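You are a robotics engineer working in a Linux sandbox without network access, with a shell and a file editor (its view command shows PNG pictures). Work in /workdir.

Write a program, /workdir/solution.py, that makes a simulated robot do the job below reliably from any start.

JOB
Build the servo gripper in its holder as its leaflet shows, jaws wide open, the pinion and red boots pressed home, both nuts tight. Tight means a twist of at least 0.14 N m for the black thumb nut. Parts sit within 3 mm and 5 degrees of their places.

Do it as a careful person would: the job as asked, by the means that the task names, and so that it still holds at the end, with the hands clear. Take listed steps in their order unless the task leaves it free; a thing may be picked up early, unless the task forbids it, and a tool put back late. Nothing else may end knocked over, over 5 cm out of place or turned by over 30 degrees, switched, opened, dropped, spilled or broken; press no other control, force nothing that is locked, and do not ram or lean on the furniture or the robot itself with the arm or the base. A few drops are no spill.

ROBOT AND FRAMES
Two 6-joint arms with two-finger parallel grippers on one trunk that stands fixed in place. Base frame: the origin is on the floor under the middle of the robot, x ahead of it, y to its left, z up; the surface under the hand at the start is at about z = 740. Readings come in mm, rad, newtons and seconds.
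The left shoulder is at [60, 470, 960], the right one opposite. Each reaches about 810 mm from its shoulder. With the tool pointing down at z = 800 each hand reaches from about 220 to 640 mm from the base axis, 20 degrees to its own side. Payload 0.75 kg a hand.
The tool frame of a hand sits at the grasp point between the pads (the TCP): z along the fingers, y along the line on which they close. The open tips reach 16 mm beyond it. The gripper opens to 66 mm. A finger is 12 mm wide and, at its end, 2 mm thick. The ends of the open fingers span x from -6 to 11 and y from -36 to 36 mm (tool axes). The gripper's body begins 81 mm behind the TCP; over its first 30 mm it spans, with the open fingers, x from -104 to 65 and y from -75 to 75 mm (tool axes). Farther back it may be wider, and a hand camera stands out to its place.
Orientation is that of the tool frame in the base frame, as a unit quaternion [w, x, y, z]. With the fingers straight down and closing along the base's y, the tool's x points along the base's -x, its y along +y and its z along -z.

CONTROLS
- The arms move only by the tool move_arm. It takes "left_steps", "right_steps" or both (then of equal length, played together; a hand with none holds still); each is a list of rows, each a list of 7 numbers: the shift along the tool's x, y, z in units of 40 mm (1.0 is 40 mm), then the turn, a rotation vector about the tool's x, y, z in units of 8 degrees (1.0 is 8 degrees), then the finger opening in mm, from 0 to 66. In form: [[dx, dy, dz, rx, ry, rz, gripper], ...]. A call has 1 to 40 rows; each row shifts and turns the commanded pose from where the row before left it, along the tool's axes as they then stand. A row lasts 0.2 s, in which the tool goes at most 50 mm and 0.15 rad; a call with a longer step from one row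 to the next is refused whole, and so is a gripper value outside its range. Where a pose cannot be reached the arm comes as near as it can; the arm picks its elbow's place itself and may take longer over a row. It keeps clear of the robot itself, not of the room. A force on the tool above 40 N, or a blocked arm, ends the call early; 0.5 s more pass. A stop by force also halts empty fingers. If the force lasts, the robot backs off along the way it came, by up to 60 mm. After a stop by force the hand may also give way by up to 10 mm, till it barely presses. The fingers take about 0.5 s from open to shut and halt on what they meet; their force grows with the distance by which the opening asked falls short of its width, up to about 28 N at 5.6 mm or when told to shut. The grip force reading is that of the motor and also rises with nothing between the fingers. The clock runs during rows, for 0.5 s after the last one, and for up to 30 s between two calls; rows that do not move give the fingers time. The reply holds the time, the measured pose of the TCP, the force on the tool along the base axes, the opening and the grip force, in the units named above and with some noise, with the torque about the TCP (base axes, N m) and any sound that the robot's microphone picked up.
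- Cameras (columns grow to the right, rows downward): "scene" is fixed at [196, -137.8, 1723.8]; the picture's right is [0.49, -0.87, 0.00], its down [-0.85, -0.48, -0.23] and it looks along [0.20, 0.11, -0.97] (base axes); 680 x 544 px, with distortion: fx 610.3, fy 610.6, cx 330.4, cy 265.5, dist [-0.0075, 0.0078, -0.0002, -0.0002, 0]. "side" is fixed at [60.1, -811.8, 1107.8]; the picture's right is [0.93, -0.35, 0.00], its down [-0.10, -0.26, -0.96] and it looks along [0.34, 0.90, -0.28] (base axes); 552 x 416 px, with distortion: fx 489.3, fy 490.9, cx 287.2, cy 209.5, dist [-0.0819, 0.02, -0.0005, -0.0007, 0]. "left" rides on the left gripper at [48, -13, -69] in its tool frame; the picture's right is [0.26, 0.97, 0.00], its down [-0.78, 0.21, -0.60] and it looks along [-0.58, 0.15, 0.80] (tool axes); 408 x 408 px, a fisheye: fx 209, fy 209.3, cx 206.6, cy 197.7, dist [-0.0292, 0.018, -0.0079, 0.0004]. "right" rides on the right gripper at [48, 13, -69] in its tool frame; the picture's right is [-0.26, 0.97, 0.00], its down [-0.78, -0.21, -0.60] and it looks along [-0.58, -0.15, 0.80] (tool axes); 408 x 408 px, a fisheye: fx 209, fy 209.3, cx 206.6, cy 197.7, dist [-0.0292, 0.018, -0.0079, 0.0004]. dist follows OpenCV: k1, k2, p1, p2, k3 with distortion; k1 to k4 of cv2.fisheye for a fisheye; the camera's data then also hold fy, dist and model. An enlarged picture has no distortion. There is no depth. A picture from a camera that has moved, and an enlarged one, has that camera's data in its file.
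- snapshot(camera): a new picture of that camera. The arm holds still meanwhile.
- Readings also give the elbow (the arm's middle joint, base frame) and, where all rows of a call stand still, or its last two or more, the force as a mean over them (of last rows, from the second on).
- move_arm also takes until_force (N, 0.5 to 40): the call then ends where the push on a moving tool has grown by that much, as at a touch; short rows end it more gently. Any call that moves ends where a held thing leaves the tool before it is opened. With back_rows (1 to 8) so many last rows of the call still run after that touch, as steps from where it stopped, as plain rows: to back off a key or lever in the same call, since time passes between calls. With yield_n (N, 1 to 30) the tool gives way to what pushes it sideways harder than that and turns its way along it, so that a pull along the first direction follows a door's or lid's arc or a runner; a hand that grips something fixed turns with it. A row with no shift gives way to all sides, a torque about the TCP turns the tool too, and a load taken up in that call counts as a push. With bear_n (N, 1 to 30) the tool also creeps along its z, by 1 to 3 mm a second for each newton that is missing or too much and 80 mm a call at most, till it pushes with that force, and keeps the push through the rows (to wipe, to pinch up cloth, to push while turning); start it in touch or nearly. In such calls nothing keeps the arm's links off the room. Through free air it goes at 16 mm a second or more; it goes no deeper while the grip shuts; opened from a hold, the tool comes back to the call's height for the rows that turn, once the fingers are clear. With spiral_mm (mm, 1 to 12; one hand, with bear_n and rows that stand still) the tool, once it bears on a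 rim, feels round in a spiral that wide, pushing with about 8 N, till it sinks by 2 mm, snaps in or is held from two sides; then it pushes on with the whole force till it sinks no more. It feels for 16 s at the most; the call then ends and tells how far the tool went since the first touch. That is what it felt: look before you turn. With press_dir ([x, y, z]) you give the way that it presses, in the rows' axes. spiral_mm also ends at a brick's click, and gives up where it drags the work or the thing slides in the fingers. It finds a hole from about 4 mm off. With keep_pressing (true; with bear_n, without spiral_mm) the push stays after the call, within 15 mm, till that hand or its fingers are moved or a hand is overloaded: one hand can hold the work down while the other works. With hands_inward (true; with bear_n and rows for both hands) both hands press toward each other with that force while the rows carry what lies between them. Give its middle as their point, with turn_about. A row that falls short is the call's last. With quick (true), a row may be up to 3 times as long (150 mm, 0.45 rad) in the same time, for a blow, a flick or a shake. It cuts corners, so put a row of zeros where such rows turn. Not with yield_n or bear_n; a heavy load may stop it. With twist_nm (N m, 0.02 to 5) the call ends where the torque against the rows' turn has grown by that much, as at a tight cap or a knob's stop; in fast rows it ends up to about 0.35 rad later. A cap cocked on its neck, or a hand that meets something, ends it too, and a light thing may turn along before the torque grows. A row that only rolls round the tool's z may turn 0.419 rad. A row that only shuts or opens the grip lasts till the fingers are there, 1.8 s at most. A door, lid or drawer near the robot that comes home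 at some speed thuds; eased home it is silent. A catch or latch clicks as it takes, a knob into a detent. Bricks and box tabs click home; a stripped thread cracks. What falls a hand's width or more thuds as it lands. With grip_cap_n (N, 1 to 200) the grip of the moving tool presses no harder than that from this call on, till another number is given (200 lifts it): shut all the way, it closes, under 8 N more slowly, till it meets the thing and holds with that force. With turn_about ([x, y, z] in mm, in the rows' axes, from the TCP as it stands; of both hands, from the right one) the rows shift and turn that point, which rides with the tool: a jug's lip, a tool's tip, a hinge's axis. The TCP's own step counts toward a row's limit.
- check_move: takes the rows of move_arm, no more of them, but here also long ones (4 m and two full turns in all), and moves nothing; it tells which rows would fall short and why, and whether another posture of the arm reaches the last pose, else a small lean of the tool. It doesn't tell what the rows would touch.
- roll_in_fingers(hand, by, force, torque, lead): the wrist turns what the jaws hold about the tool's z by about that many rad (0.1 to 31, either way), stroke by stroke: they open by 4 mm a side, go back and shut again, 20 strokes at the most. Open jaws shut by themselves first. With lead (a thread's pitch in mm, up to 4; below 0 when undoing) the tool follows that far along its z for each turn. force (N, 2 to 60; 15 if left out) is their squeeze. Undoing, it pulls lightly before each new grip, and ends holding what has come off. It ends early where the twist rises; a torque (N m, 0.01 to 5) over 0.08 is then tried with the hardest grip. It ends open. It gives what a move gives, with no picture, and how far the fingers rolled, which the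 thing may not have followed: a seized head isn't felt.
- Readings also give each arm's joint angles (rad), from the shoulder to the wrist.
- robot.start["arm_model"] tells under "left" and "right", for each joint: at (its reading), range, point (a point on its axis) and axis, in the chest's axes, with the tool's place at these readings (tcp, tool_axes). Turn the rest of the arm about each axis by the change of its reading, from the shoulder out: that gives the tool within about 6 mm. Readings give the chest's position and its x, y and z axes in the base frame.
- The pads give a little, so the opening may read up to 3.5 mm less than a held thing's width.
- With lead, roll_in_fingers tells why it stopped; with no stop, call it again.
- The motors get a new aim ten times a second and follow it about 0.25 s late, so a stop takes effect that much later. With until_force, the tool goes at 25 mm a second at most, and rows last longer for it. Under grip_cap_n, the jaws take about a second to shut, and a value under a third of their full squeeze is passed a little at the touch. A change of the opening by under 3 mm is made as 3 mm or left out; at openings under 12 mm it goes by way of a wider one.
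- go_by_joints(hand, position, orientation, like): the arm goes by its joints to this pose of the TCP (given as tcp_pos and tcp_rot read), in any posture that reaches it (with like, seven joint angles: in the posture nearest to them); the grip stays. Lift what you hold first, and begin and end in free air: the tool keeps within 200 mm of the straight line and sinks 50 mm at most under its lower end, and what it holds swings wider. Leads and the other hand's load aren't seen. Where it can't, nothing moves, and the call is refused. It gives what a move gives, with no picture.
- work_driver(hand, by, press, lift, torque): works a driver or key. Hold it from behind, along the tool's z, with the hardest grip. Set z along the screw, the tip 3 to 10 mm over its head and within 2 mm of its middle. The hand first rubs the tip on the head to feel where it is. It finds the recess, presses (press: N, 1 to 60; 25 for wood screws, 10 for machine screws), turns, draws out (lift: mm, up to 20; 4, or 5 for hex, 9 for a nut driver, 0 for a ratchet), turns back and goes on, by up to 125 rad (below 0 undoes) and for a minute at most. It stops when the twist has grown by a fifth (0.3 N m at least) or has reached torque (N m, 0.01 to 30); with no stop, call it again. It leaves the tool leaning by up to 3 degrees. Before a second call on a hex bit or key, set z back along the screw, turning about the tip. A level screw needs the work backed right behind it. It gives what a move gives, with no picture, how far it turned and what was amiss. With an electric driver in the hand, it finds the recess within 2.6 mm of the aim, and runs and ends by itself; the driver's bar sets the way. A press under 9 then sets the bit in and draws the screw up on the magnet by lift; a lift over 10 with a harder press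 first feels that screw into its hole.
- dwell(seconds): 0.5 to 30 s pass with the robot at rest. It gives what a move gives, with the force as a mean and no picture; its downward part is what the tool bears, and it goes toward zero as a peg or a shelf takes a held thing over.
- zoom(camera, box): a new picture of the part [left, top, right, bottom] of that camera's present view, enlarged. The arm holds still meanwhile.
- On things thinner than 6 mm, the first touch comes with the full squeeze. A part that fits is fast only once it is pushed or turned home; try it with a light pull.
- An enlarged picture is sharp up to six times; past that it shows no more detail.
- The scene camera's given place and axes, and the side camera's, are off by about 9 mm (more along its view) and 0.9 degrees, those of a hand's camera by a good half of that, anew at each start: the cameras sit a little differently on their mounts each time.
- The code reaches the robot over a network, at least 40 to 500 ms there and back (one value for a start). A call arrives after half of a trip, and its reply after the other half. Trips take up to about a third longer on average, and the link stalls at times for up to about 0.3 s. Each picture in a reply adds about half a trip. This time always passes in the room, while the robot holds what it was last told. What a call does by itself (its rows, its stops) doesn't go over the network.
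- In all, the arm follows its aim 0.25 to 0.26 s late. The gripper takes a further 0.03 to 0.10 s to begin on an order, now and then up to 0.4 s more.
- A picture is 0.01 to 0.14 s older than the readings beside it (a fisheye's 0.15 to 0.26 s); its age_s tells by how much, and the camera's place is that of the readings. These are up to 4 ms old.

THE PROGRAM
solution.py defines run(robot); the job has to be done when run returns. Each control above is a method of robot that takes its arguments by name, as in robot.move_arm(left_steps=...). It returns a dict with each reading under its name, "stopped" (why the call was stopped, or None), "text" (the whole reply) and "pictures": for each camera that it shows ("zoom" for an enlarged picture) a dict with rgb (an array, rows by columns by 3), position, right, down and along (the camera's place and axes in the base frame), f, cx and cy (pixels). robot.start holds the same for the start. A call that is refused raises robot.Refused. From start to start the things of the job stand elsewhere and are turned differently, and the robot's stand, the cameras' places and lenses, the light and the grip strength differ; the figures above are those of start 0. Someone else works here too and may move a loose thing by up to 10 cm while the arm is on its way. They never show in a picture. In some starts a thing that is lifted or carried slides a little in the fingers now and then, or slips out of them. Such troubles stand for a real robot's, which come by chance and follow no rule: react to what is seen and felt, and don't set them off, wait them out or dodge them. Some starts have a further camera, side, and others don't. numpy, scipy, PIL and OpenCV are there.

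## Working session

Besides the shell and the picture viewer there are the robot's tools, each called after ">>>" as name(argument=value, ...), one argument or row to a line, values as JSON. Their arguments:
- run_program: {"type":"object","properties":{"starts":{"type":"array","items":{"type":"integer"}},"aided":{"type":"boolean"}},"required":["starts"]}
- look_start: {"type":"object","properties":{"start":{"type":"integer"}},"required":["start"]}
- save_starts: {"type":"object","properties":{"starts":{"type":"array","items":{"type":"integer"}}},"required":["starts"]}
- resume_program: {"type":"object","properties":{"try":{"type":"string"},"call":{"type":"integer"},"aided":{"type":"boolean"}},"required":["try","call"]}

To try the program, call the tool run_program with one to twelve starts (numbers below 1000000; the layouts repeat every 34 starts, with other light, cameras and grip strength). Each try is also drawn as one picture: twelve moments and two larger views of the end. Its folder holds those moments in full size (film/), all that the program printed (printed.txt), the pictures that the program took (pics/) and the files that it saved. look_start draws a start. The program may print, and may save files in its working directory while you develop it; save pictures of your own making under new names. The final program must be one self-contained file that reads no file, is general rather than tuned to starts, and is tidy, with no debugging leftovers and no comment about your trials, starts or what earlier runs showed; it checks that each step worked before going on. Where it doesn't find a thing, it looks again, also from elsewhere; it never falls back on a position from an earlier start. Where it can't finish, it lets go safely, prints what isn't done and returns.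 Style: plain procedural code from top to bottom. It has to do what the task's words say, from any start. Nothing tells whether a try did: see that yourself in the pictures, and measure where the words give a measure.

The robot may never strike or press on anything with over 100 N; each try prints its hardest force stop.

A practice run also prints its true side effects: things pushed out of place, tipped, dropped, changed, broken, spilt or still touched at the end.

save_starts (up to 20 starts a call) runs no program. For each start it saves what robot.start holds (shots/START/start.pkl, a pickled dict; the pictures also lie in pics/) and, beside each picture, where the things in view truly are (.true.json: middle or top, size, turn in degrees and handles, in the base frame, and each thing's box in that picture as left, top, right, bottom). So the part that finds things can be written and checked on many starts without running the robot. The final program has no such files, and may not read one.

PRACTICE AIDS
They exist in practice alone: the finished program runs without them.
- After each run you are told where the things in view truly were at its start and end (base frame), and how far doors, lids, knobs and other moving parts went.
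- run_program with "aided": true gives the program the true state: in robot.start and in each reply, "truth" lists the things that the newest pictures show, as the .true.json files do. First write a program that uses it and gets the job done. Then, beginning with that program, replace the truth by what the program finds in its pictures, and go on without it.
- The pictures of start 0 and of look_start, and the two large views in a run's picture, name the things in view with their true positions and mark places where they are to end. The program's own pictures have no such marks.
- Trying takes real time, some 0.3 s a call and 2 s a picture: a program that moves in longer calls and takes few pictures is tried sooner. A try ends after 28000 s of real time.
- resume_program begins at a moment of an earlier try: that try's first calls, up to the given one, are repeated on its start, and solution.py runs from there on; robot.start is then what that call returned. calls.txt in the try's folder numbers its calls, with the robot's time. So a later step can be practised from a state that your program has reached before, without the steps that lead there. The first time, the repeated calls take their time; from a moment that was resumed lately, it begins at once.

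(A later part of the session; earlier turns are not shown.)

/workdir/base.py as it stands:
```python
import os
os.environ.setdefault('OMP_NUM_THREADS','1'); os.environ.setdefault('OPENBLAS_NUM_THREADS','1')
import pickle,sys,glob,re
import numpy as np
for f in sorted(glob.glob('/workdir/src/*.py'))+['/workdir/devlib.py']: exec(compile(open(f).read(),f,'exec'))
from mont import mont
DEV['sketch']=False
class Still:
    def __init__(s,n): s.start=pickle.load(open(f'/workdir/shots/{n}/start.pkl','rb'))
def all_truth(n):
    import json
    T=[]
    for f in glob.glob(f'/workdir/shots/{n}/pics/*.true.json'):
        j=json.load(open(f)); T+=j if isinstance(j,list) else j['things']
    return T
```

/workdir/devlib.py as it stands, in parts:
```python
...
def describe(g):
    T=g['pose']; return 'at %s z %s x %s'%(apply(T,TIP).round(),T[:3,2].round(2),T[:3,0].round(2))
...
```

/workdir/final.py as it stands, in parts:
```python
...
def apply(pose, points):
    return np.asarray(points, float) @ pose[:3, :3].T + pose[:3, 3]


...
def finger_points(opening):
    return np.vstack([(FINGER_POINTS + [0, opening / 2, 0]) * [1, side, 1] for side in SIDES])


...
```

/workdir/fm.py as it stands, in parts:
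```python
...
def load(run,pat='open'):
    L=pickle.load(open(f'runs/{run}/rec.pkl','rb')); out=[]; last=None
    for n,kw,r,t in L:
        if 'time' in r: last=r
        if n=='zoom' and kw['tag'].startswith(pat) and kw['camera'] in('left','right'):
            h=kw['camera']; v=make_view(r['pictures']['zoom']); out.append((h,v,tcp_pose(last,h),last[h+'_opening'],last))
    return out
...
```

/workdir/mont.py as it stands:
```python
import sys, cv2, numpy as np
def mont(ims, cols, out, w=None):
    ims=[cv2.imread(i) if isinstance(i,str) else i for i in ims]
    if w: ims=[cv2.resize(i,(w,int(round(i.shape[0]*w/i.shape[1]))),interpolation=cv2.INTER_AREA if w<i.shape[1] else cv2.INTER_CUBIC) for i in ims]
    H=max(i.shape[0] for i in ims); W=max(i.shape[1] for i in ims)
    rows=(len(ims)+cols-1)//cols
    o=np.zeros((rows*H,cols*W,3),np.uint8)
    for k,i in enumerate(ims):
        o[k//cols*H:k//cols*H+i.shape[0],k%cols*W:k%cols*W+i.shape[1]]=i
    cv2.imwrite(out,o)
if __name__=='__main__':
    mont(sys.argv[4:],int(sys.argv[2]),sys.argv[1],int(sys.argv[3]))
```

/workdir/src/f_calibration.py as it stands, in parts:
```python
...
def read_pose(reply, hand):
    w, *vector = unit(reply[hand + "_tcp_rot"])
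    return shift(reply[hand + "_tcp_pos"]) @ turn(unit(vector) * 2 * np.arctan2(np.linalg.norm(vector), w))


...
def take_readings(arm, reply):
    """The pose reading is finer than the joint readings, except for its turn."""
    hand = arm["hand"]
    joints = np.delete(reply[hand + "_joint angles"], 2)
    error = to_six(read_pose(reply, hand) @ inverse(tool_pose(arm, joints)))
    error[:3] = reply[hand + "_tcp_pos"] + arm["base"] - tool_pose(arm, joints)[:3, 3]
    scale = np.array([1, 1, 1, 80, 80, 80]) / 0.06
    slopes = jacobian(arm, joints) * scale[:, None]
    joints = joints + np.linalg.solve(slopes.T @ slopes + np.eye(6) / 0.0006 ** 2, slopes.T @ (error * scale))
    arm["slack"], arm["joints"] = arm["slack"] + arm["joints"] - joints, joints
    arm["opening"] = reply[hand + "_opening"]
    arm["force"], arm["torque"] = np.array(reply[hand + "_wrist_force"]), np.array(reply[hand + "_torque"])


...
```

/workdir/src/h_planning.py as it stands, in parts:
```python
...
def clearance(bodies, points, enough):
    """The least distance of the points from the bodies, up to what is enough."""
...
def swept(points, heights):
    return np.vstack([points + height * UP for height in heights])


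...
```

```bash
cd /workdir && python3 - <<'EOF'
import glob,os
fs=sorted(glob.glob('runs/029_start6/pics/*_zoom.png'),key=lambda f:int(os.path.basename(f).split('_')[0]))
calls=[int(l.split()[0]) for l in open('runs/029_start6/calls.txt') if 'zoom' in l]
print(len(fs),len(calls))
from mont import mont
mont([fs[calls.index(c)] for c in (356,361,364,378,383,386)],3,'v/a.png',420)
EOF
cat > pic.py <<'EOF'
import glob,os,sys
from mont import mont
r=sys.argv[1]
fs=sorted(glob.glob(f'runs/{r}/pics/*_zoom.png'),key=lambda f:int(os.path.basename(f).split('_')[0]))
calls=[int(l.split()[0]) for l in open(f'runs/{r}/calls.txt') if 'zoom' in l]
C=[int(c) for c in sys.argv[2:]]
mont([fs[calls.index(c)] for c in C],min(3,len(C)),'v/a.png',420)
EOF
```

```text
286 286
```

View /workdir/v/a.png

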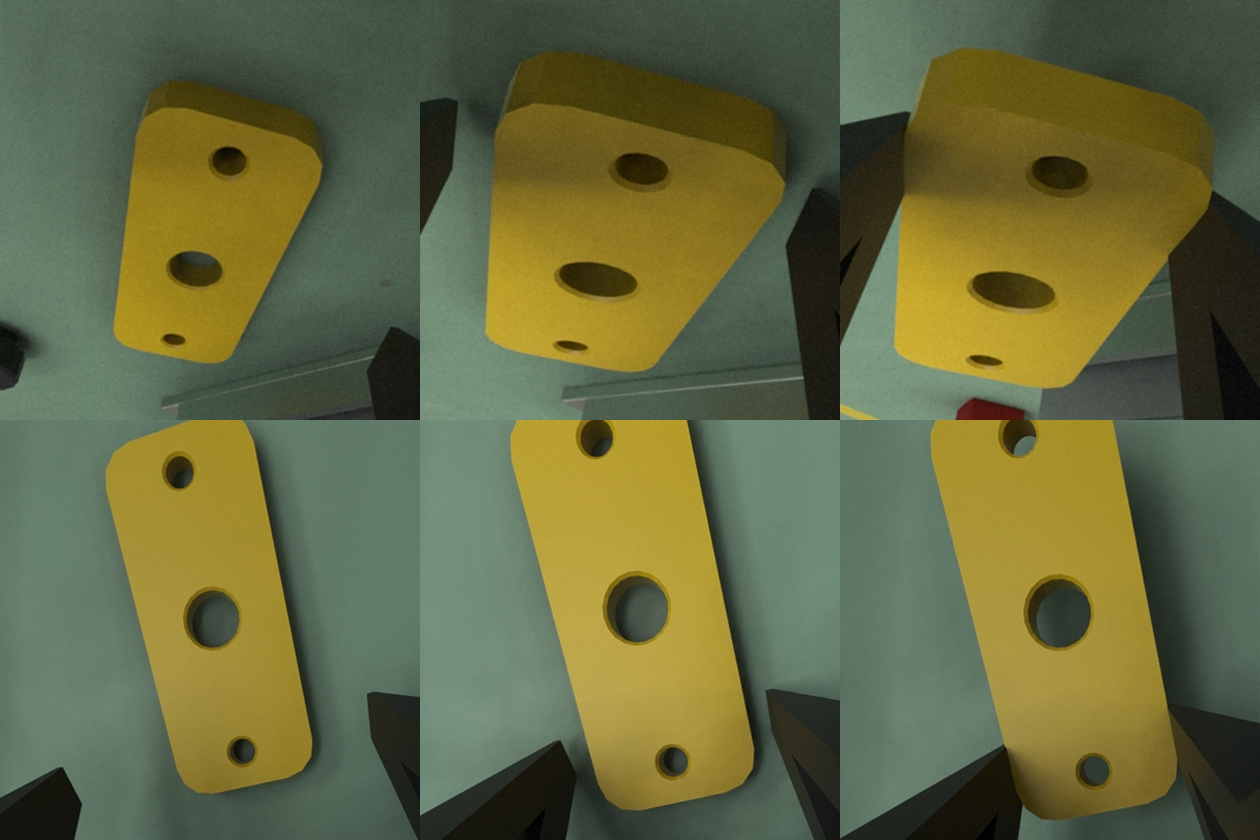

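```bash
cd /workdir && sed -n '/^19[5-9] /,/^215 /p' runs/029_start4/log.txt | cut -c1-150 | grep -v "sink\| aim" | head -24; echo; sed -n '/^14[0-9] /,/^190 /p' runs/029_start18/log.txt | cut -c1-170 | grep -v "sink\| aim\|SHORT" | head -40
```

```text
195 321 refine right found 0.66 n 321 surprise 0.0 [0. 0.1 -0. -0. -0. -0. ]
196 324 pressed 8 [-0.5 0.6 45.6] [-9.7 -7. 11.2] ''
197 326 TEXT heard: snap
197 326 pressed 12 [-0.2 0.4 44.6] [-0.9 -1.3 15.2] 'snap'
198 327 pressed 16 [0.2 0.4 44.5] [7.9 6.6 20.8] 'snap'
201 331 opened [-0.7 -1.3 -0.6] [12. 10. -1.]
205 334 refine right found 0.66 n 405 surprise 1.1 [-0.2 0.4 -0.3 0. 0. -0. ]
206 334 built pinion right found 0.62 n 89 [-0.5 -0.3 -4.3 0.4 0.2 0. ]
206 334 BUILD FAILED pinion loose [([536.0, -5.0, 798.0], -60.0, 0, [785.0, 810.0])]
209 341 refine scene found 0.56 n 712 surprise 0.2 [-0. -0.2 0.2 0. 0. 0.1]
209 341 candidates pinion [('0.36', array([553., -2.])), ('0.00', array([531., 50.])), ('0.00', array([362., 30.]))]
210 341 examine pinion True [('1.33', array([550.9, -2.6, 740.4, -0.2, -0. , -0.1])), ('1.30', array([550.8, -2.8, 740.4, -1. , 0.4, -0. ])), ('1.00',
211 349 TRAVEL SHORT None (array([3.6 , -0.44, 16.13]), array([0.03, -0.02, -0.01]))
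214 354 cross pinion 2 [('3.37', array([539.5, -7. , 783.5, 0.2, 0.2, 0.2])), ('3.33', array([539.1, -7.4, 782.8, -0.6, 0.1, -0.3])), ('1.79', array([
214 354 fixtures 704.0 [array([210., 6.])]
216 358 refine right found 0.57 n 627 surprise 1.0 [0.4 -1. -0. -0.2 -0.1 0.1]
217 358 built pinion right found 0.59 n 126 [0.6 0.4 -0.8 -0.3 -0. 0.3]
221 365 pressed 10 [-0.1 0.2 72.2] [-3.3 -3.2 13.4] ''
222 367 pressed 15 [-0.1 0.1 72.1] [1.4 1.7 20.7] ''
223 368 pressed 20 [0. -0. 72.1] [-10.4 -8.5 24.2] ''
224 370 pressed 24 [0.5 -0.5 72.2] [-11.5 -10.7 27.6] ''
225 371 pressed 28 [0.7 -0.8 72.2] [-7.4 -7.3 30.7] ''
226 372 pressed 31 [0.8 -1.4 71.9] [-12.4 -10. 34.3] ''
229 376 pushed -1.193763482613349 '' [([535.0, -6.0, 798.0], -60.0, 0, [785.0, 810.0])]

141 220 in hand found 0.49 n 614 [-0. 0. -0.1 0.7 -0.9 -0.7]
142 220 refine left found 0.42 n 180 surprise 20.7 [-3.1 0.8 -0.1 -0.1 -0.1 2.5]
143 222 slid [2.3 -0.1 16.8 0.3 -0.6 -0.5] [-11. 16. 2.]
144 224 slid [3.2 0. 16.8 0.3 -0.7 -0.2] [-0. -1. 3.]
145 229 rubbed [-1. 0.1 7.5 -0.1 0.2 -0.1] [11. -12. -0.]
146 230 slid [3.4 0.5 8.4 0.3 -1. -0.4] [-0. -2. 4.]
147 236 rubbed [1.1 -0.1 2.5 0.1 -0.2 -0.3] [5. -6. 2.]
148 237 slid [1.7 -0.1 2.4 0.1 -0.4 -0.2] [-3. 5. 3.]
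150 239 opened [-0.5 -2.5 0.5] [4. -6. -4.]
154 242 refine left found 0.25 n 620 surprise 7.0 [1.2 -1.2 -0.8 -0.1 -0.1 -0.1]
155 242 built plate left found 0.48 n 1066 [-2.9 0.5 -2.3 -0. 0.1 -1.7]
155 242 BUILD FAILED plate loose [([535.0, -55.0, 792.0], -89.0, 0, [785.0, 798.0])]
158 248 refine scene found 0.17 n 645 surprise 0.6 [-0.3 0.3 0.1 -0. -0. -0. ]
158 248 candidates plate [('0.70', array([558., -51.])), ('0.45', array([550., -27.])), ('0.43', array([558., -73.])), ('0.20', array([519., -50.]))]
159 248 examine plate True [('1.64', array([534.9, -59.1, 796. , 0.2, 1.2, 90.7])), ('1.37', array([531.8, -59.7, 808.2, 127.5, -125.2, -2.3])), ('1.21', array([541.3, -5
160 248 examine plate True [('1.62', array([534.9, -59. , 795.9, 0.3, 1.1, 90.8])), ('1.38', array([531.8, -59.7, 808.3, 127.5, -125.2, -2.3])), ('1.23', array([541.4, -5
164 271 cross plate 2 [('3.45', array([537.1, -59.4, 785.3, -0. , 0.4, 91.1])), ('2.86', array([537.1, -59.3, 785.2, -0.1, 0.3, 91.1])), ('2.54', array([538.5, -57.5, 791
164 271 fixtures 698.0 [array([204., 56.])]
164 271 plan plate part 0.0 seat 1.3 direct 1.3 best 1.3 right build at [15. 0. 10.] z [-0.5 0. -0.87] x [-0.87 0. 0.5 ] None
166 284 refine right found 0.64 n 1189 surprise 0.2 [0.3 1.1 0.2 0.2 -0.2 0. ]
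166 284 part plate False [0.2 0.9 0.1 0.2 -0.2 0. ]
171 290 refine right found 0.57 n 1128 surprise 0.1 [-0.5 0.5 0. 0.1 -0.1 0.1]
171 290 part plate False [-0.3 0.3 0. 0.1 -0.1 0.1]
172 292 gripped 48.1 49.2 [([536.0, -55.0, 792.0], -89.0, 0, [785.0, 798.0])]
172 292 slip [0.5 -0.5 -0.3 -0.6 -0.1 -0.5]
174 294 in hand found 0.56 n 1111 [0.3 0.2 0.2 -0.5 0.1 -0.4]
177 297 in hand found 0.56 n 1131 [-0. -0. 0. -0. 0. -0.]
178 297 refine right found 0.00 n 0 surprise 0.0 [0. 0. 0. 0. 0. 0.]
180 299 in hand found 0.56 n 1109 [-0. -0. -0. -0. -0. -0.]
181 299 refine right found 0.00 n 0 surprise 0.0 [0. 0. 0. 0. 0. 0.]
```

```bash
cd /workdir && sed -n '/^13[0-9] /,/^142 /p' runs/029_start18/log.txt | cut -c1-140 | grep -v "sink\| aim\|SHORT"; echo ...; sed -n '/^181 /,/STEP plate/p' runs/029_start18/log.txt | cut -c1-130 | grep -E "refine|FAILED|plan|built|STEP" | awk 'NR<6||NR>18' | head -24; python3 pic.py 029_start18 142 154 178; ls runs/029_start18/dbg | grep -E "^0(142|154|158|178)"
```

```text
137 214 peck (0, 0) 3.5 [-0.1 -0.7 -2.3 -0.4 0.1 0.3] [-10. 14. 2.]
138 215 peck (0, 0) 6.0 [0.1 -0.6 -2.7 -0.4 -0. 0.4] [-11. 14. 2.]
139 220 peck (0, 0) None [-3.4 -0.7 -10.2 -0.8 0.8 -0. ] [-8. 12. 2.]
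141 220 in hand found 0.49 n 614 [-0. 0. -0.1 0.7 -0.9 -0.7]
142 220 refine left found 0.42 n 180 surprise 20.7 [-3.1 0.8 -0.1 -0.1 -0.1 2.5]
...
181 299 refine right found 0.00 n 0 surprise 0.0 [0. 0. 0. 0. 0. 0.]
202 322 refine right found 0.00 n 0 surprise 0.0 [0. 0. 0. 0. 0. 0.]
217 341 refine right found 0.00 n 0 surprise 0.0 [0. 0. 0. 0. 0. 0.]
238 364 refine right found 0.00 n 0 surprise 0.0 [0. 0. 0. 0. 0. 0.]
256 385 refine right found 0.00 n 0 surprise 0.0 [0. 0. 0. 0. 0. 0.]
411 580 refine right found 0.54 n 281 surprise 4.8 [1.9 -1.4 -2.2 -0.2 -0.3 0.2]
414 582 refine right found 0.53 n 262 surprise 0.7 [0. -0.3 -0.3 -0. 0. 0.1]
429 599 refine right found 0.61 n 197 surprise 2.2 [0.8 -1.1 -0.3 -0. -0. 0. ]
440 611 refine right found 0.55 n 651 surprise 6.4 [-0.2 1.3 -0. 0.1 -0. 0.2]
441 611 built plate right found 0.59 n 601 [-0.1 0.2 -0.4 -0.1 0.1 0.2]
441 611 STEP plate [([536.0, -55.0, 792.0], -89.0, 0, [785.0, 798.0])] [([535.0, -55.0, 778.0], -90.0, 0, [744.0, 813.0])]
0142_067_refine.jpg
0154_069_refine.jpg
0158_071_refine.jpg
0178_081_refine.jpg
```

View /workdir/v/a.png

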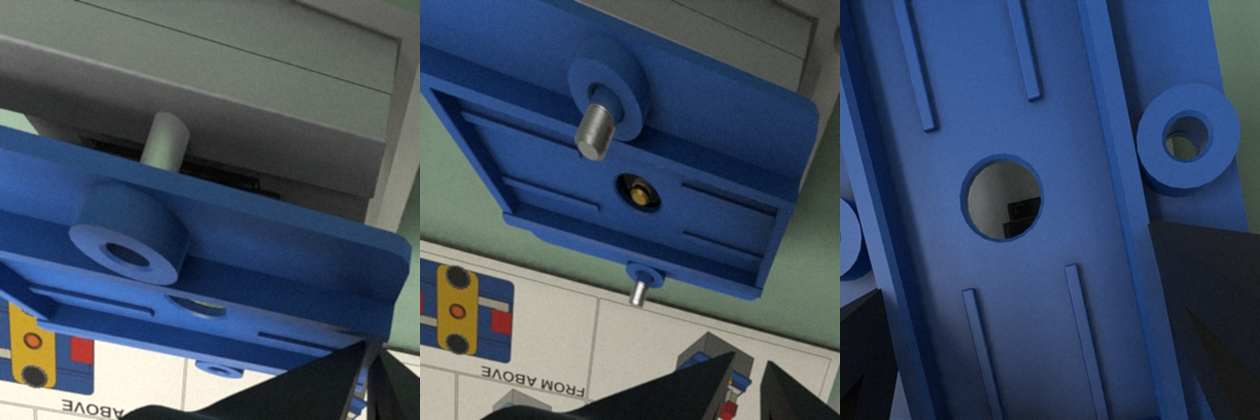

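```bash
cd /workdir && cat > stat1.py <<'EOF'
import glob,re,sys,collections
pre=sys.argv[1:]
T=collections.defaultdict(list); bad=[]
for f in sorted(sum([glob.glob(f'runs/{p}_start*/log.txt') for p in pre],[])):
    L=open(f).read().split('\n'); kind=None; pecks=0; blind=0; s=f.split('/')[1]
    for i,l in enumerate(L):
        w=l.split()
        if len(w)<3: continue
        if w[2]=='plan': kind=w[3]
        if w[2]=='peck' and ' 3.5 [' in l: pecks+=1
        if w[2]=='refine':
            fo,n,su=float(w[5]),int(w[7]),float(w[9])
            ispart=i+1<len(L) and L[i+1].split()[2:3]==['part']
            if int(w[0])>50 and not ispart and (fo<.5 and fo>.4 and su>8 or su>18 or fo<=.4): bad.append((s,w[0],kind,w[3],fo,n,su))
        if w[2] in('STEP','BUILD'):
            T[w[3] if w[2]=='STEP' else w[4]].append(pecks); pecks=0
for k,v in T.items(): print(k,v)
print(len(bad))
for s in sorted(set(b[0] for b in bad)): print(s,' | '.join('%s %s %s %.2f %d %.0f'%(b[1],str(b[2])[:3],b[3][0],*b[4:]) for b in bad if b[0]==s)[:420])
EOF
python3 stat1.py 029
```

```text
servo [1, 1, 1, 1, 1, 1, 1, 1, 1, 1, 1, 1]
plate [1, 1, 1, 1, 1, 1, 10, 1, 1, 1, 1, 1, 1, 1]
pinion [1, 1, 1, 1, 1, 1, 1, 1, 0, 1, 1, 1, 2]
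rack [1, 1, 1, 1, 1, 1, 1, 1, 1, 2, 1, 1, 1, 1, 1, 1, 1, 1, 2, 1, 1, 1, 3, 1]
cover [1, 1, 1, 1, 1, 1, 1, 1, 1, 1, 1, 1]
nut [1, 1, 1, 1, 1, 1, 1, 1, 1, 1, 1, 1, 1, 1, 1, 1, 1, 1, 1, 1, 1, 1, 1, 1]
boot [1, 2, 1, 1, 1, 1, 1, 1, 1, 1, 1, 1, 1, 1, 1, 2, 1, 1, 0, 1, 1, 1, 1, 0, 1, 0, 1]
56
029_start11 124 pla l 0.00 0 0 | 127 pla l 0.00 0 0 | 144 pla l 0.00 0 0 | 162 pin r 0.10 98 27
029_start12 153 pla l 0.00 0 0 | 156 pla l 0.00 0 0
029_start13 114 pla l 0.20 600 29 | 138 pla r 0.00 0 0 | 141 pla r 0.00 0 0 | 157 pla r 0.00 0 0
029_start15 153 pla r 0.00 0 0 | 156 pla r 0.00 0 0 | 174 pla r 0.00 0 0 | 386 nut r 0.07 69 15
029_start16 130 pla r 0.22 1155 17 | 153 pla r 0.00 0 0 | 156 pla r 0.00 0 0 | 173 pla r 0.00 0 0 | 902 boo r 0.39 261 10
029_start18 142 pla l 0.42 180 21 | 154 pla l 0.25 620 7 | 158 pla s 0.17 645 1 | 178 pla r 0.00 0 0 | 181 pla r 0.00 0 0 | 202 pla r 0.00 0 0 | 217 pla r 0.00 0 0 | 238 pla r 0.00 0 0 | 256 pla r 0.00 0 0 | 277 pla r 0.00 0 0 | 298 pla r 0.00 0 0 | 314 pla r 0.00 0 0 | 335 pla r 0.00 0 0 | 356 pla r 0.00 0 0 | 377 pla r 0.00 0 0 | 1098 nut r 0.48 291 62
029_start19 187 pla l 0.46 630 10 | 1258 nut r 0.40 186 1 | 1690 nut r 0.39 172 0
029_start4 125 pla l 0.00 0 0 | 128 pla l 0.00 0 0 | 145 pla l 0.00 0 0
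029_start5 680 boo l 0.39 211 1
029_start6 130 ser r 0.49 481 14 | 151 pla l 0.00 0 0 | 154 pla l 0.00 0 0 | 173 pla l 0.17 14 7 | 852 boo l 0.37 208 3
029_start7 156 pla r 0.00 0 0 | 159 pla r 0.00 0 0 | 167 pla r 0.00 0 0 | 280 rac l 0.03 198 45 | 427 nut r 0.53 264 21
029_start8 112 pla l 0.19 1139 9 | 153 pla l 0.00 0 0 | 156 pla l 0.00 0 0 | 170 pla l 0.00 0 0
```

```bash
cd /workdir && p(){ echo "== $1 $2-$3"; awk -v a=$2 -v b=$3 '$1>=a && $1<=b' runs/029_start$1/log.txt | grep -v " aim\|SHORT\|fixtures\|candid\|examine" | cut -c1-165; }; p 6 830 852; p 6 870 883; p 8 760 776;  p 8 862 880
```

```text
== 6 830-852
830 1451 built nut right found 0.48 n 104 [-1.6 0.7 0.9 -0.4 0.6 -0. ]
834 1458 refine scene found 0.59 n 494 surprise 0.3 [-0.1 -0.1 0. -0. 0. -0.1]
835 1458 refine scene found 0.59 n 491 surprise 0.1 [-0. -0. 0. 0. 0. -0.]
836 1458 built rack scene found 0.51 n 126 [-1.2 -0.5 0. -0. -0.2 -0.3]
836 1458 plan boot part 0.0 seat 0.4 direct inf best 7.8 right move at [2. -1. 12.] z [0.94 -0.34 0. ] x [0.34 0.94 -0. ] (1, array([391.8, -30. , 746.3, 0. , -90. ,
836 1458 plan boot part 0.0 seat 0.4 direct 3.3 best 3.3 left build at [0. 0. 15.] z [-0.91 0. -0.42] x [-0.42 0. 0.91] None
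838 1467 refine left found 0.68 n 122 surprise 10.0 [0.7 -0.1 0.2 -0.7 0.9 0.4]
838 1467 part boot True [1.9 0.7 0. 0. 0. 0.3]
839 1467 refine left found 0.62 n 124 surprise 2.9 [-0.1 -0.3 0.5 0.2 -0.5 -0.1]
839 1467 part boot True [-0.3 -0.2 0. 0. 0. -0.1]
841 1471 sink 14 [-1.7 1. -1.3] [-5. 4. 3.]
842 1473 sink 5 [-0.8 0.7 -0.6] [-4. 3. 4.]
843 1474 sink 0 [-1.1 1. -1.2] [2. -3. 3.]
844 1474 refine left found 0.66 n 157 surprise 4.5 [-0.6 -0.3 0.2 -0.6 0.3 -0.3]
844 1474 part boot True [-0.2 0.1 0. 0. 0. -0.3]
846 1478 gripped 18.2 22.5 [([512.0, -130.0, 749.0], -58.0, 90, [740.0, 759.0]), ([530.0, 151.0, 749.0], -65.0, 90, [740.0, 759.0])]
846 1478 slip [-0.2 0.2 -1.3 0.2 -0.6 0.1]
848 1480 in hand found 0.60 n 111 [0.1 2.1 -0.4 -0.1 0.4 -0.1]
851 1488 in hand found 0.59 n 107 [-1.1 0. 2.8 0.1 -6.3 0. ]
852 1488 refine left found 0.37 n 208 surprise 2.9 [-0.6 -0.9 0.4 -0.2 0.2 -0. ]
852 1488 BUILD FAILED boot held [([512.0, -130.0, 749.0], -58.0, 90, [740.0, 759.0]), ([487.0, -45.0, 870.0], 89.0, 1, [858.0, 883.0])]
== 6 870-883
870 1519 refine scene found 0.59 n 494 surprise 0.1 [-0. -0. 0. -0. 0. -0.]
871 1519 refine scene found 0.71 n 121 surprise 4.0 [-1.3 -1.7 1. 0.1 0.3 0.4]
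871 1519 part boot True [-1.1 -1.5 0. 0. 0. 0.4]
872 1519 refine scene found 0.59 n 494 surprise 0.0 [-0. -0. 0. 0. 0. -0.]
873 1519 built rack scene found 0.50 n 126 [0. -0.5 0. 0. -0.3 -0.3]
873 1519 plan boot part 0.0 seat 0.4 direct inf best 7.7 right move at [2. -1. 12.] z [0.94 -0.34 0. ] x [0.34 0.94 -0. ] (1, array([391.8, -105. , 746.3, 0. , -90. 
873 1519 plan boot part 0.0 seat 0.4 direct 2.8 best 2.8 right build at [0. 0. 15.] z [-0.91 0. -0.42] x [0.42 0. -0.91] None
875 1533 refine right found 0.73 n 107 surprise 0.6 [0.1 0.6 0.8 0.1 -0.1 -0.2]
875 1533 part boot True [-0.1 0.3 0. 0. 0. -0.2]
877 1536 TEXT right hand out of reach, approached as far as the arm can: row 2 (row 2: the arm would meet the robot's body; short by 3.0 mm and 0.0 rad)
877 1536 sink 14 [-1.3 -3.3 -9.1] [-2. -8. 2.]
878 1538 TEXT right hand out of reach, approached as far as the arm can: row 1 (row 1: the arm would meet the robot's body; short by 5.0 mm and 0.0 rad)
878 1538 sink 5 [-1.2 -3.2 -18. ] [-2. -6. 2.]
879 1539 TEXT right hand out of reach, approached as far as the arm can: row 1 (row 1: the arm would meet the robot's body; short by 5.0 mm and 0.0 rad)
879 1539 sink 0 [-1.1 -3.2 -23. ] [-1. -5. 2.]
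880 1540 TEXT right hand out of reach, approached as far as the arm can: row 1 (row 1: the arm would meet the robot's body; short by 5.0 mm and 0.0 rad)
880 1540 settle [-1.2 -3.3 -22.8] [-2. -6. 2.]
881 1541 TEXT right hand out of reach, approached as far as the arm can: row 1 (row 1: the arm would meet the robot's body; short by 4.0 mm and 0.0 rad)
881 1541 settle [-1.2 -3.3 -22.7] [-1. -6. 2.]
882 1542 TEXT right hand out of reach, approached as far as the arm can: row 1 (row 1: the arm would meet the robot's body; short by 5.0 mm and 0.0 rad)
882 1542 settle [-1.1 -3.2 -22.7] [-2. -5. 2.]
883 1544 PICK FAILED boot [([512.0, -130.0, 749.0], -58.0, 90, [740.0, 759.0]), ([333.0, -4.0, 749.0], 1.0, 90, [740.0, 759.0])]
== 8 760-776
763 1396 refine scene found 0.60 n 476 surprise 1.3 [-0.8 -0.2 -0. -0. 0. -0. ]
764 1396 refine scene found 0.61 n 482 surprise 0.3 [-0.2 -0. -0. -0. 0. 0. ]
765 1396 built rack scene found 0.72 n 183 [0. -0.5 1. -0. -0. 0.7]
765 1396 plan boot part 0.0 seat 0.7 direct 2.9 best 2.9 left build at [0. 0. 15.] z [-0.87 0. -0.5 ] x [-0.5 0. 0.87] None
765 1396 plan boot part 0.0 seat 0.7 direct 2.6 best 2.6 right build at [0. 0. 15.] z [-0.91 0. -0.42] x [0.42 0. -0.91] None
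767 1406 refine right found 0.75 n 106 surprise 3.5 [0.1 -0.6 1.7 -0.4 0. 0.2]
767 1406 part boot True [0.1 -0.1 0. 0. 0. 0.3]
769 1410 sink 14 [0.2 0.3 0.2] [1. 1. 3.]
770 1411 sink 5 [1.6 1.1 1.1] [-4. -5. 4.]
771 1412 sink 0 [-0.5 -0.2 -0.1] [-1. -1. 4.]
772 1412 refine right found 0.60 n 109 surprise 0.6 [-0.4 -0.5 0.3 -0.2 -0.1 -0. ]
772 1412 part boot True [-0.3 -0.2 0. 0. 0. 0. ]
774 1416 gripped 18.4 22.5 [([289.0, 6.0, 749.0], -174.0, 90, [740.0, 759.0]), ([370.0, -148.0, 749.0], 26.0, 90, [740.0, 759.0])]
774 1416 slip [1.5 0.7 -1.3 0.4 -0.1 -0. ]
776 1419 in hand found 0.69 n 108 [1.6 -1.5 0.7 1.8 8.2 0.7]
776 1419 BUILD FAILED boot held [([289.0, 6.0, 749.0], -174.0, 90, [740.0, 759.0]), ([370.0, -148.0, 774.0], 25.0, 90, [765.0, 784.0])]
== 8 862-880
862 1565 refine scene found 0.61 n 467 surprise 0.3 [-0.1 -0.1 -0. -0. 0.1 0. ]
863 1565 refine scene found 0.61 n 473 surprise 0.2 [-0. -0. -0. -0. 0.1 0. ]
864 1565 built rack scene found 0.80 n 209 [-5.5 -0.1 0.6 0. 0.1 -1.2]
864 1565 plan boot part 0.0 seat 0.1 direct 2.9 best 2.9 left build at [0. 0. 15.] z [-0.87 0. -0.5 ] x [-0.5 0. 0.87] None
866 1578 refine left found 0.75 n 159 surprise 1.5 [-1.1 -0.4 -1. -0.2 0.3 -0.3]
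866 1578 part boot True [-0.3 -0.2 0. 0. 0. -0.3]
868 1581 sink 14 [-0.1 -0.1 0.1] [-0. 0. 3.]
869 1582 sink 5 [0.7 -0.5 0.6] [-3. 4. 4.]
870 1584 sink 0 [-0.4 0.7 -0.2] [-0. 2. 3.]
871 1584 refine left found 0.63 n 135 surprise 0.4 [-0.5 -0.2 -0.2 0.1 0.2 -0.2]
871 1584 part boot True [-0.1 -0.2 0. 0. 0. -0.2]
873 1588 gripped 18.5 22.5 [([289.0, 5.0, 749.0], -60.0, 90, [740.0, 759.0]), ([485.0, 5.0, 831.0], -90.0, 0, [819.0, 843.0])]
873 1588 slip [-1. -0.5 -1.9 0.7 -0.2 -0.1]
875 1590 in hand found 0.65 n 108 [-0.1 1.8 0.6 0.8 -0.5 -0.2]
879 1604 in hand found 0.54 n 108 [-1. 0.1 2.7 -0.1 -4.4 0.1]
880 1604 refine left found 0.54 n 164 surprise 1.2 [0.1 0.6 0.9 0. -0.1 0.2]
880 1604 BUILD FAILED boot held [([485.0, 77.0, 875.0], 89.0, 2, [862.0, 887.0]), ([485.0, 5.0, 831.0], -90.0, 0, [819.0, 843.0])]
```

```bash
cd /workdir && p(){ echo "== $1 $2-$3"; awk -v a=$2 -v b=$3 '$1>=a && $1<=b' runs/029_start$1/log.txt | grep -v " aim\|SHORT\|fixtures\|candid\|examine\|cross\|SURVEY" | cut -c1-165; }; p 8 121 131; p 7 62 73; p 7 608 620; p 12 62 65
```

```text
== 8 121-131
121 245 plan plate part 0.0 seat 0.8 direct 0.9 best 0.9 left build at [15. 0. 9.] z [-0.34 0. -0.94] x [0.94 0. -0.34] None
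123 252 refine left found 0.58 n 630 surprise 0.4 [0.2 0.2 -0.4 0.1 0.3 0. ]
123 252 part plate True [0.6 -0.1 0. 0. 0. 0. ]
125 256 sink 14 [0.6 0.4 0.2] [-3. 2. 4.]
126 258 sink 5 [-1.4 0.2 -1.2] [2. -0. 4.]
127 259 sink 0 [-2.4 0.7 -2.4] [-3. 3. 7.]
128 260 settle [-1.5 0.5 -2.4] [-5. 4. 8.]
129 261 settle [-1.4 0.4 -2.4] [-7. 5. 10.]
130 263 PICK FAILED plate [([555.0, 186.0, 746.0], -178.0, 0, [740.0, 752.0])]
== 7 62-73
62 131 later rack (111, 42) inf
62 131 plan rack part 3.6 seat 1.5 direct inf best 13.1 right askew at [0. 0. 41.] z [-0.38 0.66 -0.64] x [-0.32 0.56 0.77] (1, array([340. , -129. , 739.9, 0. , -0.
64 142 refine right found 0.65 n 253 surprise 0.3 [0.7 -0.3 1. 0.1 -0.2 0.1]
64 142 part rack True [0.1 -0.2 0. 0. 0. 0.1]
66 146 sink 14 [0.2 1. 1.2] [-8. -4. 3.]
67 148 sink 5 [0.6 1.6 2.1] [-7. -4. 4.]
68 149 sink 0 [-0.3 0.8 -0.6] [-8. -4. 4.]
69 149 refine right found 0.62 n 275 surprise 0.1 [0.1 -0. 0.3 0.1 -0.1 -0. ]
69 149 part rack True [-0. 0. 0. 0. 0. -0.]
70 151 gripped 11.0 18.39230484541326 [([638.0, -14.0, 766.0], -48.0, 5, [740.0, 793.0]), ([345.0, 95.0, 765.0], -114.0, 0, [740.0, 790.0])]
70 151 slip [-0.5 -1.1 0.7 0.1 -0.6 0.1]
72 153 in hand found 0.11 n 178 [0.2 2.7 0.1 10.9 0.1 -12.2]
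73 153 in hand found 0.22 n 125 [3.6 1.5 -2.3 22.8 -8.8 -24.2]
73 153 PICK FAILED rack [([637.0, -13.0, 791.0], -48.0, 5, [765.0, 817.0]), ([345.0, 95.0, 765.0], -114.0, 0, [740.0, 790.0])]
== 7 608-620
610 1106 refine scene found 0.67 n 539 surprise 1.0 [0.3 -0.5 0.1 0. 0. 0.1]
610 1106 plan nut part 0.0 seat 0.2 direct 0.2 best 0.2 right build at [0. 0. 10.] z [0.34 0. -0.94] x [0.94 0. 0.34] None
612 1117 refine right found 0.45 n 84 surprise 0.3 [-0.3 -0.5 -0.6 -0. 0. -0. ]
612 1117 part nut True [-0.1 -0.3 0. 0. 0. -0. ]
613 1124 TEXT right hand out of reach, approached as far as the arm can: row 24 (row 24: joint 6 at its end (1 is at the shoulder); short by 10.0 mm and 0.035 rad)
614 1126 TEXT right hand out of reach, approached as far as the arm can: row 5 (row 5: joint 6 at its end (1 is at the shoulder); short by 3.0 mm and 0.017 rad)
614 1126 sink 14 [6.1 -0.6 -6.5] [5. 8. -2.]
615 1130 sink 5 [17.6 -3.9 -3.8] [5. 8. -2.]
616 1133 sink 0 [21.9 -2.7 -4.1] [5. 7. -0.]
617 1135 TEXT right hand out of reach, approached as far as the arm can: row 4 (row 4: joint 6 at its end (1 is at the shoulder); short by 3.0 mm and 0.035 rad)
617 1135 settle [23.8 -2.3 -3.5] [2. 3. -1.]
618 1136 TEXT right hand out of reach, approached as far as the arm can: row 2 (row 2: joint 6 at its end (1 is at the shoulder); short by 5.0 mm and 0.052 rad)
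618 1136 settle [24.2 -2.5 -3.6] [3. 1. -0.]
619 1138 TEXT right hand out of reach, approached as far as the arm can: row 2 (row 2: joint 6 at its end (1 is at the shoulder); short by 4.0 mm and 0.052 rad)
619 1138 settle [24.3 -2.1 -3.1] [3. 6. 1.]
620 1140 PICK FAILED nut [([568.0, -55.0, 814.0], -50.0, 0, [806.0, 822.0]), ([413.0, -1.0, 748.0], 37.0, 0, [740.0, 756.0])]
== 12 62-65
62 106 later plate (74, 133) 0.0
62 106 later cover (42, -112) 0.6
62 106 later nut (85, 16) inf
62 106 plan nut part 9.9 seat 0.0 direct 110.9 best 15.3 right build at [0. 0. 11.] z [0.64 0. -0.77] x [-0.77 0. -0.64] (1, array([260. , -30. , 739.6, 0. , 0. , 0.
64 113 refine right found 0.51 n 106 surprise 2.3 [0.3 -0.4 0.1 -0.6 0.5 -0.1]
64 113 part nut True [1.4 0. 0. 0. 0. -0. ]
64 113 PICK FAILED nut [([569.0, -37.0, 748.0], -123.0, 0, [740.0, 756.0]), ([397.0, -43.0, 748.0], -88.0, 0, [740.0, 756.0])]
```

```bash
cd /workdir && cat > t53.py <<'EOF'
from base import *
import re
# where the controller said "robot's body"
for f in sorted(glob.glob('runs/02[6-9]_start*/rec.pkl')):
    R=pickle.load(open(f,'rb')); last=-9
    class S: start=R[0][2]
    for i,(name,kw,r) in enumerate(R):
        if "robot's body" in r.get('text',''):
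            h='left' if 'left_steps' in kw else 'right'
            if i-last>3:
                T=read_pose(r,h); w=T[:3,3]-T[:3,2]*HAND_LENGTH
                P=apply(T,HAND_CORNERS)
                print(f.split('/')[1],i,h,'tcp',T[:3,3].round(),'wrist',w.round(),'elbow',np.round(r[h+'_elbow']),'z',T[:3,2].round(2),'minx',P[P[:,0].argmin()].round(),re.findall(r"short by [\d.]+",r['text'])[:1])
            last=i
for g in GRASPS['plate']:
    if g['use']=='build' and abs(g['pose'][2,2]+.94)<.01 and g['width']>40:
        f=swept(apply(g['pose'],finger_points(g['width']+12)),(0,5,11,25)); f=f[f[:,2]>8]
        print(describe(g),round(clearance([(SHAPES['plate'],np.eye(4))],f,5),1))
EOF
python3 t53.py | cut -c1-200; python3 mont.py v/a.png 3 420 runs/029_start7/dbg/0069* runs/029_start7/dbg/0072* runs/029_start7/dbg/0073*
```

```text
026_start1 204 right tcp [245. 148. 822.] wrist [138.  84. 978.] elbow [  99. -193. 1085.] z [ 0.54  0.32 -0.78] minx [ 72.  79. 976.] ['short by 5.0']
026_start1 225 right tcp [242. 144. 820.] wrist [139.  83. 980.] elbow [  99. -194. 1086.] z [ 0.52  0.31 -0.8 ] minx [ 74.  77. 979.] ['short by 8.0']
026_start1 248 right tcp [243. 145. 820.] wrist [138.  83. 979.] elbow [  99. -194. 1086.] z [ 0.52  0.31 -0.8 ] minx [ 73.  77. 978.] ['short by 7.0']
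026_start1 271 right tcp [240. 140. 817.] wrist [135.  81. 976.] elbow [  98. -195. 1088.] z [ 0.52  0.3  -0.8 ] minx [ 70.  75. 975.] ['short by 12.0']
026_start1 294 right tcp [242. 145. 820.] wrist [139.  84. 979.] elbow [  99. -194. 1085.] z [ 0.52  0.31 -0.8 ] minx [ 74.  78. 978.] ['short by 11.0']
026_start1 317 right tcp [245. 143. 818.] wrist [140.  83. 977.] elbow [ 100. -194. 1085.] z [ 0.53  0.3  -0.8 ] minx [ 75.  77. 976.] ['short by 10.0']
026_start1 340 right tcp [242. 145. 822.] wrist [137.  82. 980.] elbow [  98. -195. 1088.] z [ 0.53  0.31 -0.79] minx [ 71.  76. 979.] ['short by 9.0']Traceback (most recent call last):
  File "/workdir/t53.py", line 11, in <module>
    T=read_pose(r,h); w=T[:3,3]-T[:3,2]*HAND_LENGTH
  File "/workdir/src/f_calibration.py", line 23, in read_pose
    w, *vector = unit(reply[hand + "_tcp_rot"])
                      ~~~~~^^^^^^^^^^^^^^^^^^^
KeyError: 'left_tcp_rot'
```

View /workdir/v/a.png

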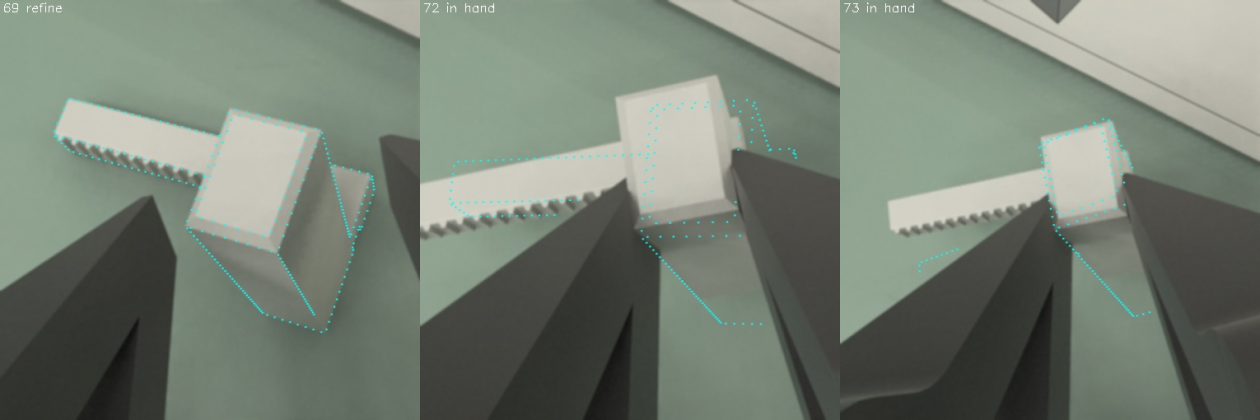

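```bash
cd /workdir && sed -i "s/if \"robot's body\" in r.get('text',''):/if \"robot's body\" in r.get('text','') and name=='move_arm':/; s/02\[6-9\]/02[7-9]/" t53.py && python3 t53.py | cut -c1-200; grep -h "out of reach" runs/02[7-9]_start*/log.txt | sed 's/.*(row [0-9]*: //; s/; short.*//' | sort | uniq -c
```

```text
028_start14 296 left tcp [323. -38. 761.] wrist [252. -36. 948.] elbow [ 158.  211. 1090.] z [ 0.36 -0.01 -0.93] minx [181. -59. 841.] ['short by 4.0']
028_start14 829 left tcp [316. -19. 775.] wrist [157.  -8. 896.] elbow [ 114.  205. 1103.] z [ 0.8  -0.06 -0.6 ] minx [108. -38. 892.] ['short by 3.0']
029_start6 877 right tcp [324.   5. 788.] wrist [229.   4. 964.] elbow [ 145. -231. 1130.] z [ 0.47  0.   -0.88] minx [171.  33. 973.] ['short by 3.0']
029_start6 899 right tcp [324.   3. 788.] wrist [230.   4. 964.] elbow [ 146. -231. 1130.] z [ 0.47 -0.01 -0.88] minx [172.  33. 973.] ['short by 4.0']
at [0. 0. 9.] z [-0.34  0.   -0.94] x [-0.94  0.    0.34] -2.6
at [0. 0. 9.] z [-0.34  0.   -0.94] x [ 0.94  0.   -0.34] -3.3
at [0. 0. 9.] z [ 0.34  0.   -0.94] x [-0.94  0.   -0.34] -3.3
at [0. 0. 9.] z [ 0.34  0.   -0.94] x [0.94 0.   0.34] -2.6
at [8. 0. 9.] z [-0.34  0.   -0.94] x [-0.94  0.    0.34] -2.6
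at [8. 0. 9.] z [-0.34  0.   -0.94] x [ 0.94  0.   -0.34] -2.3
at [8. 0. 9.] z [ 0.34  0.   -0.94] x [-0.94  0.   -0.34] -2.8
at [8. 0. 9.] z [ 0.34  0.   -0.94] x [0.94 0.   0.34] -3.0
at [15.  0.  9.] z [-0.34  0.   -0.94] x [-0.94  0.    0.34] 2.3
at [15.  0.  9.] z [-0.34  0.   -0.94] x [ 0.94  0.   -0.34] 2.0
at [15.  0.  9.] z [ 0.34  0.   -0.94] x [-0.94  0.   -0.34] 0.3
at [15.  0.  9.] z [ 0.34  0.   -0.94] x [0.94 0.   0.34] -0.1
at [21.  0.  9.] z [-0.34  0.   -0.94] x [-0.94  0.    0.34] 5
at [21.  0.  9.] z [-0.34  0.   -0.94] x [ 0.94  0.   -0.34] 4.7
at [21.  0.  9.] z [ 0.34  0.   -0.94] x [-0.94  0.   -0.34] 3.4
at [21.  0.  9.] z [ 0.34  0.   -0.94] x [0.94 0.   0.34] 2.7
at [30.  0.  9.] z [-0.34  0.   -0.94] x [-0.94  0.    0.34] 5
at [30.  0.  9.] z [-0.34  0.   -0.94] x [ 0.94  0.   -0.34] 4.7
at [30.  0.  9.] z [ 0.34  0.   -0.94] x [-0.94  0.   -0.34] 4.7
at [30.  0.  9.] z [ 0.34  0.   -0.94] x [0.94 0.   0.34] 5
      7 joint 6 at its end (1 is at the shoulder)
     15 the arm would meet the robot's body
```

```bash
cd /workdir && cat > t54.py <<'EOF'
from base import *
for f in sorted(glob.glob('runs/*_start*/rec.pkl')):
    try: R=pickle.load(open(f,'rb'))
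    except Exception: continue
    c=[(kw,r) for name,kw,r in R if name=='check_move']
    if c: print(f,len(c)); print(set(re.sub(r'[\d.]+','N',r['text'])[:330] for kw,r in c)); print(c[0][1].keys())
for f,i,h in (('028_start14',296,'left'),('028_start14',829,'left'),('029_start6',877,'right'),('029_start6',899,'right')):
    R=pickle.load(open(f'runs/{f}/rec.pkl','rb')); r=R[i][2]
    o='left' if h=='right' else 'right'
    print(f,i,r[h+'_joint angles'],read_pose(r,h)[:3,0].round(2),'other',r[o+'_tcp_pos'],[l for l in r['text'].split('\n') if 'reach' in l][0][:150])
EOF
python3 t54.py | cut -c1-900; awk '$1>=290 && $1<=300 || $1>=826 && $1<=834' runs/028_start14/log.txt | cut -c1-150
```

```text
291 371 TRAVEL SHORT None (array([0.17, -6.02, 12.69]), array([-0.02, -0. , 0. ]))
292 371 refine left found 0.85 n 250 surprise 0.1 [-0.2 1.1 -0.4 -0. -0. 0.4]
292 371 part cover True [-0.1 1. 0. 0. 0. 0.4]
294 374 sink 14 [-0.5 1.7 -0.4] [0.2 -0.2 0.1] [-3. 6. 2.]
295 375 sink 5 [0.2 0.7 0.9] [-0.1 -0.4 0.2] [-5. 13. 2.]
296 376 TEXT left hand out of reach, approached as far as the arm can: row 1 (row 1: the arm would meet the robot's body; short by 4.0 mm and 0.0 rad)
296 376 sink 0 [0.2 0.1 -2.7] [-0.2 -0.4 0.1] [-4. 13. 4.]
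297 377 PICK FAILED cover [([345.0, -35.0, 744.0], -92.0, 0, [740.0, 748.0])]
826 1257 in hand found 0.40 n 99 [1.4 -0.1 -3.2 -0.2 4.9 -0. ]
827 1257 in hand found 0.56 n 61 [-6.2 -0.2 -2.9 1.5 27.5 -0.9]
828 1261 sink 14 [-2.9 1.8 -0.5] [0.1 -0.4 0.1] [-1. 5. 4.]
829 1262 TEXT left hand out of reach, approached as far as the arm can: row 1 (row 1: the arm would meet the robot's body; short by 3.0 mm and 0.0 rad
829 1262 sink 4 [-2.9 1.8 -10.5] [0.1 -0.4 0.1] [-1. 4. 4.]
830 1263 TEXT left hand out of reach, approached as far as the arm can: row 1 (row 1: the arm would meet the robot's body; short by 3.0 mm and 0.0 rad
830 1263 sink -2.5 [-2.9 1.8 -17. ] [0.1 -0.4 0.1] [-1. 4. 3.]
832 1264 opened [-0.5 0. -0.8] [0. -5. -7.]Traceback (most recent call last):
  File "/workdir/t54.py", line 5, in <module>
    c=[(kw,r) for name,kw,r in R if name=='check_move']
                  ^^^^^^^^^
ValueError: too many values to unpack (expected 3)
```

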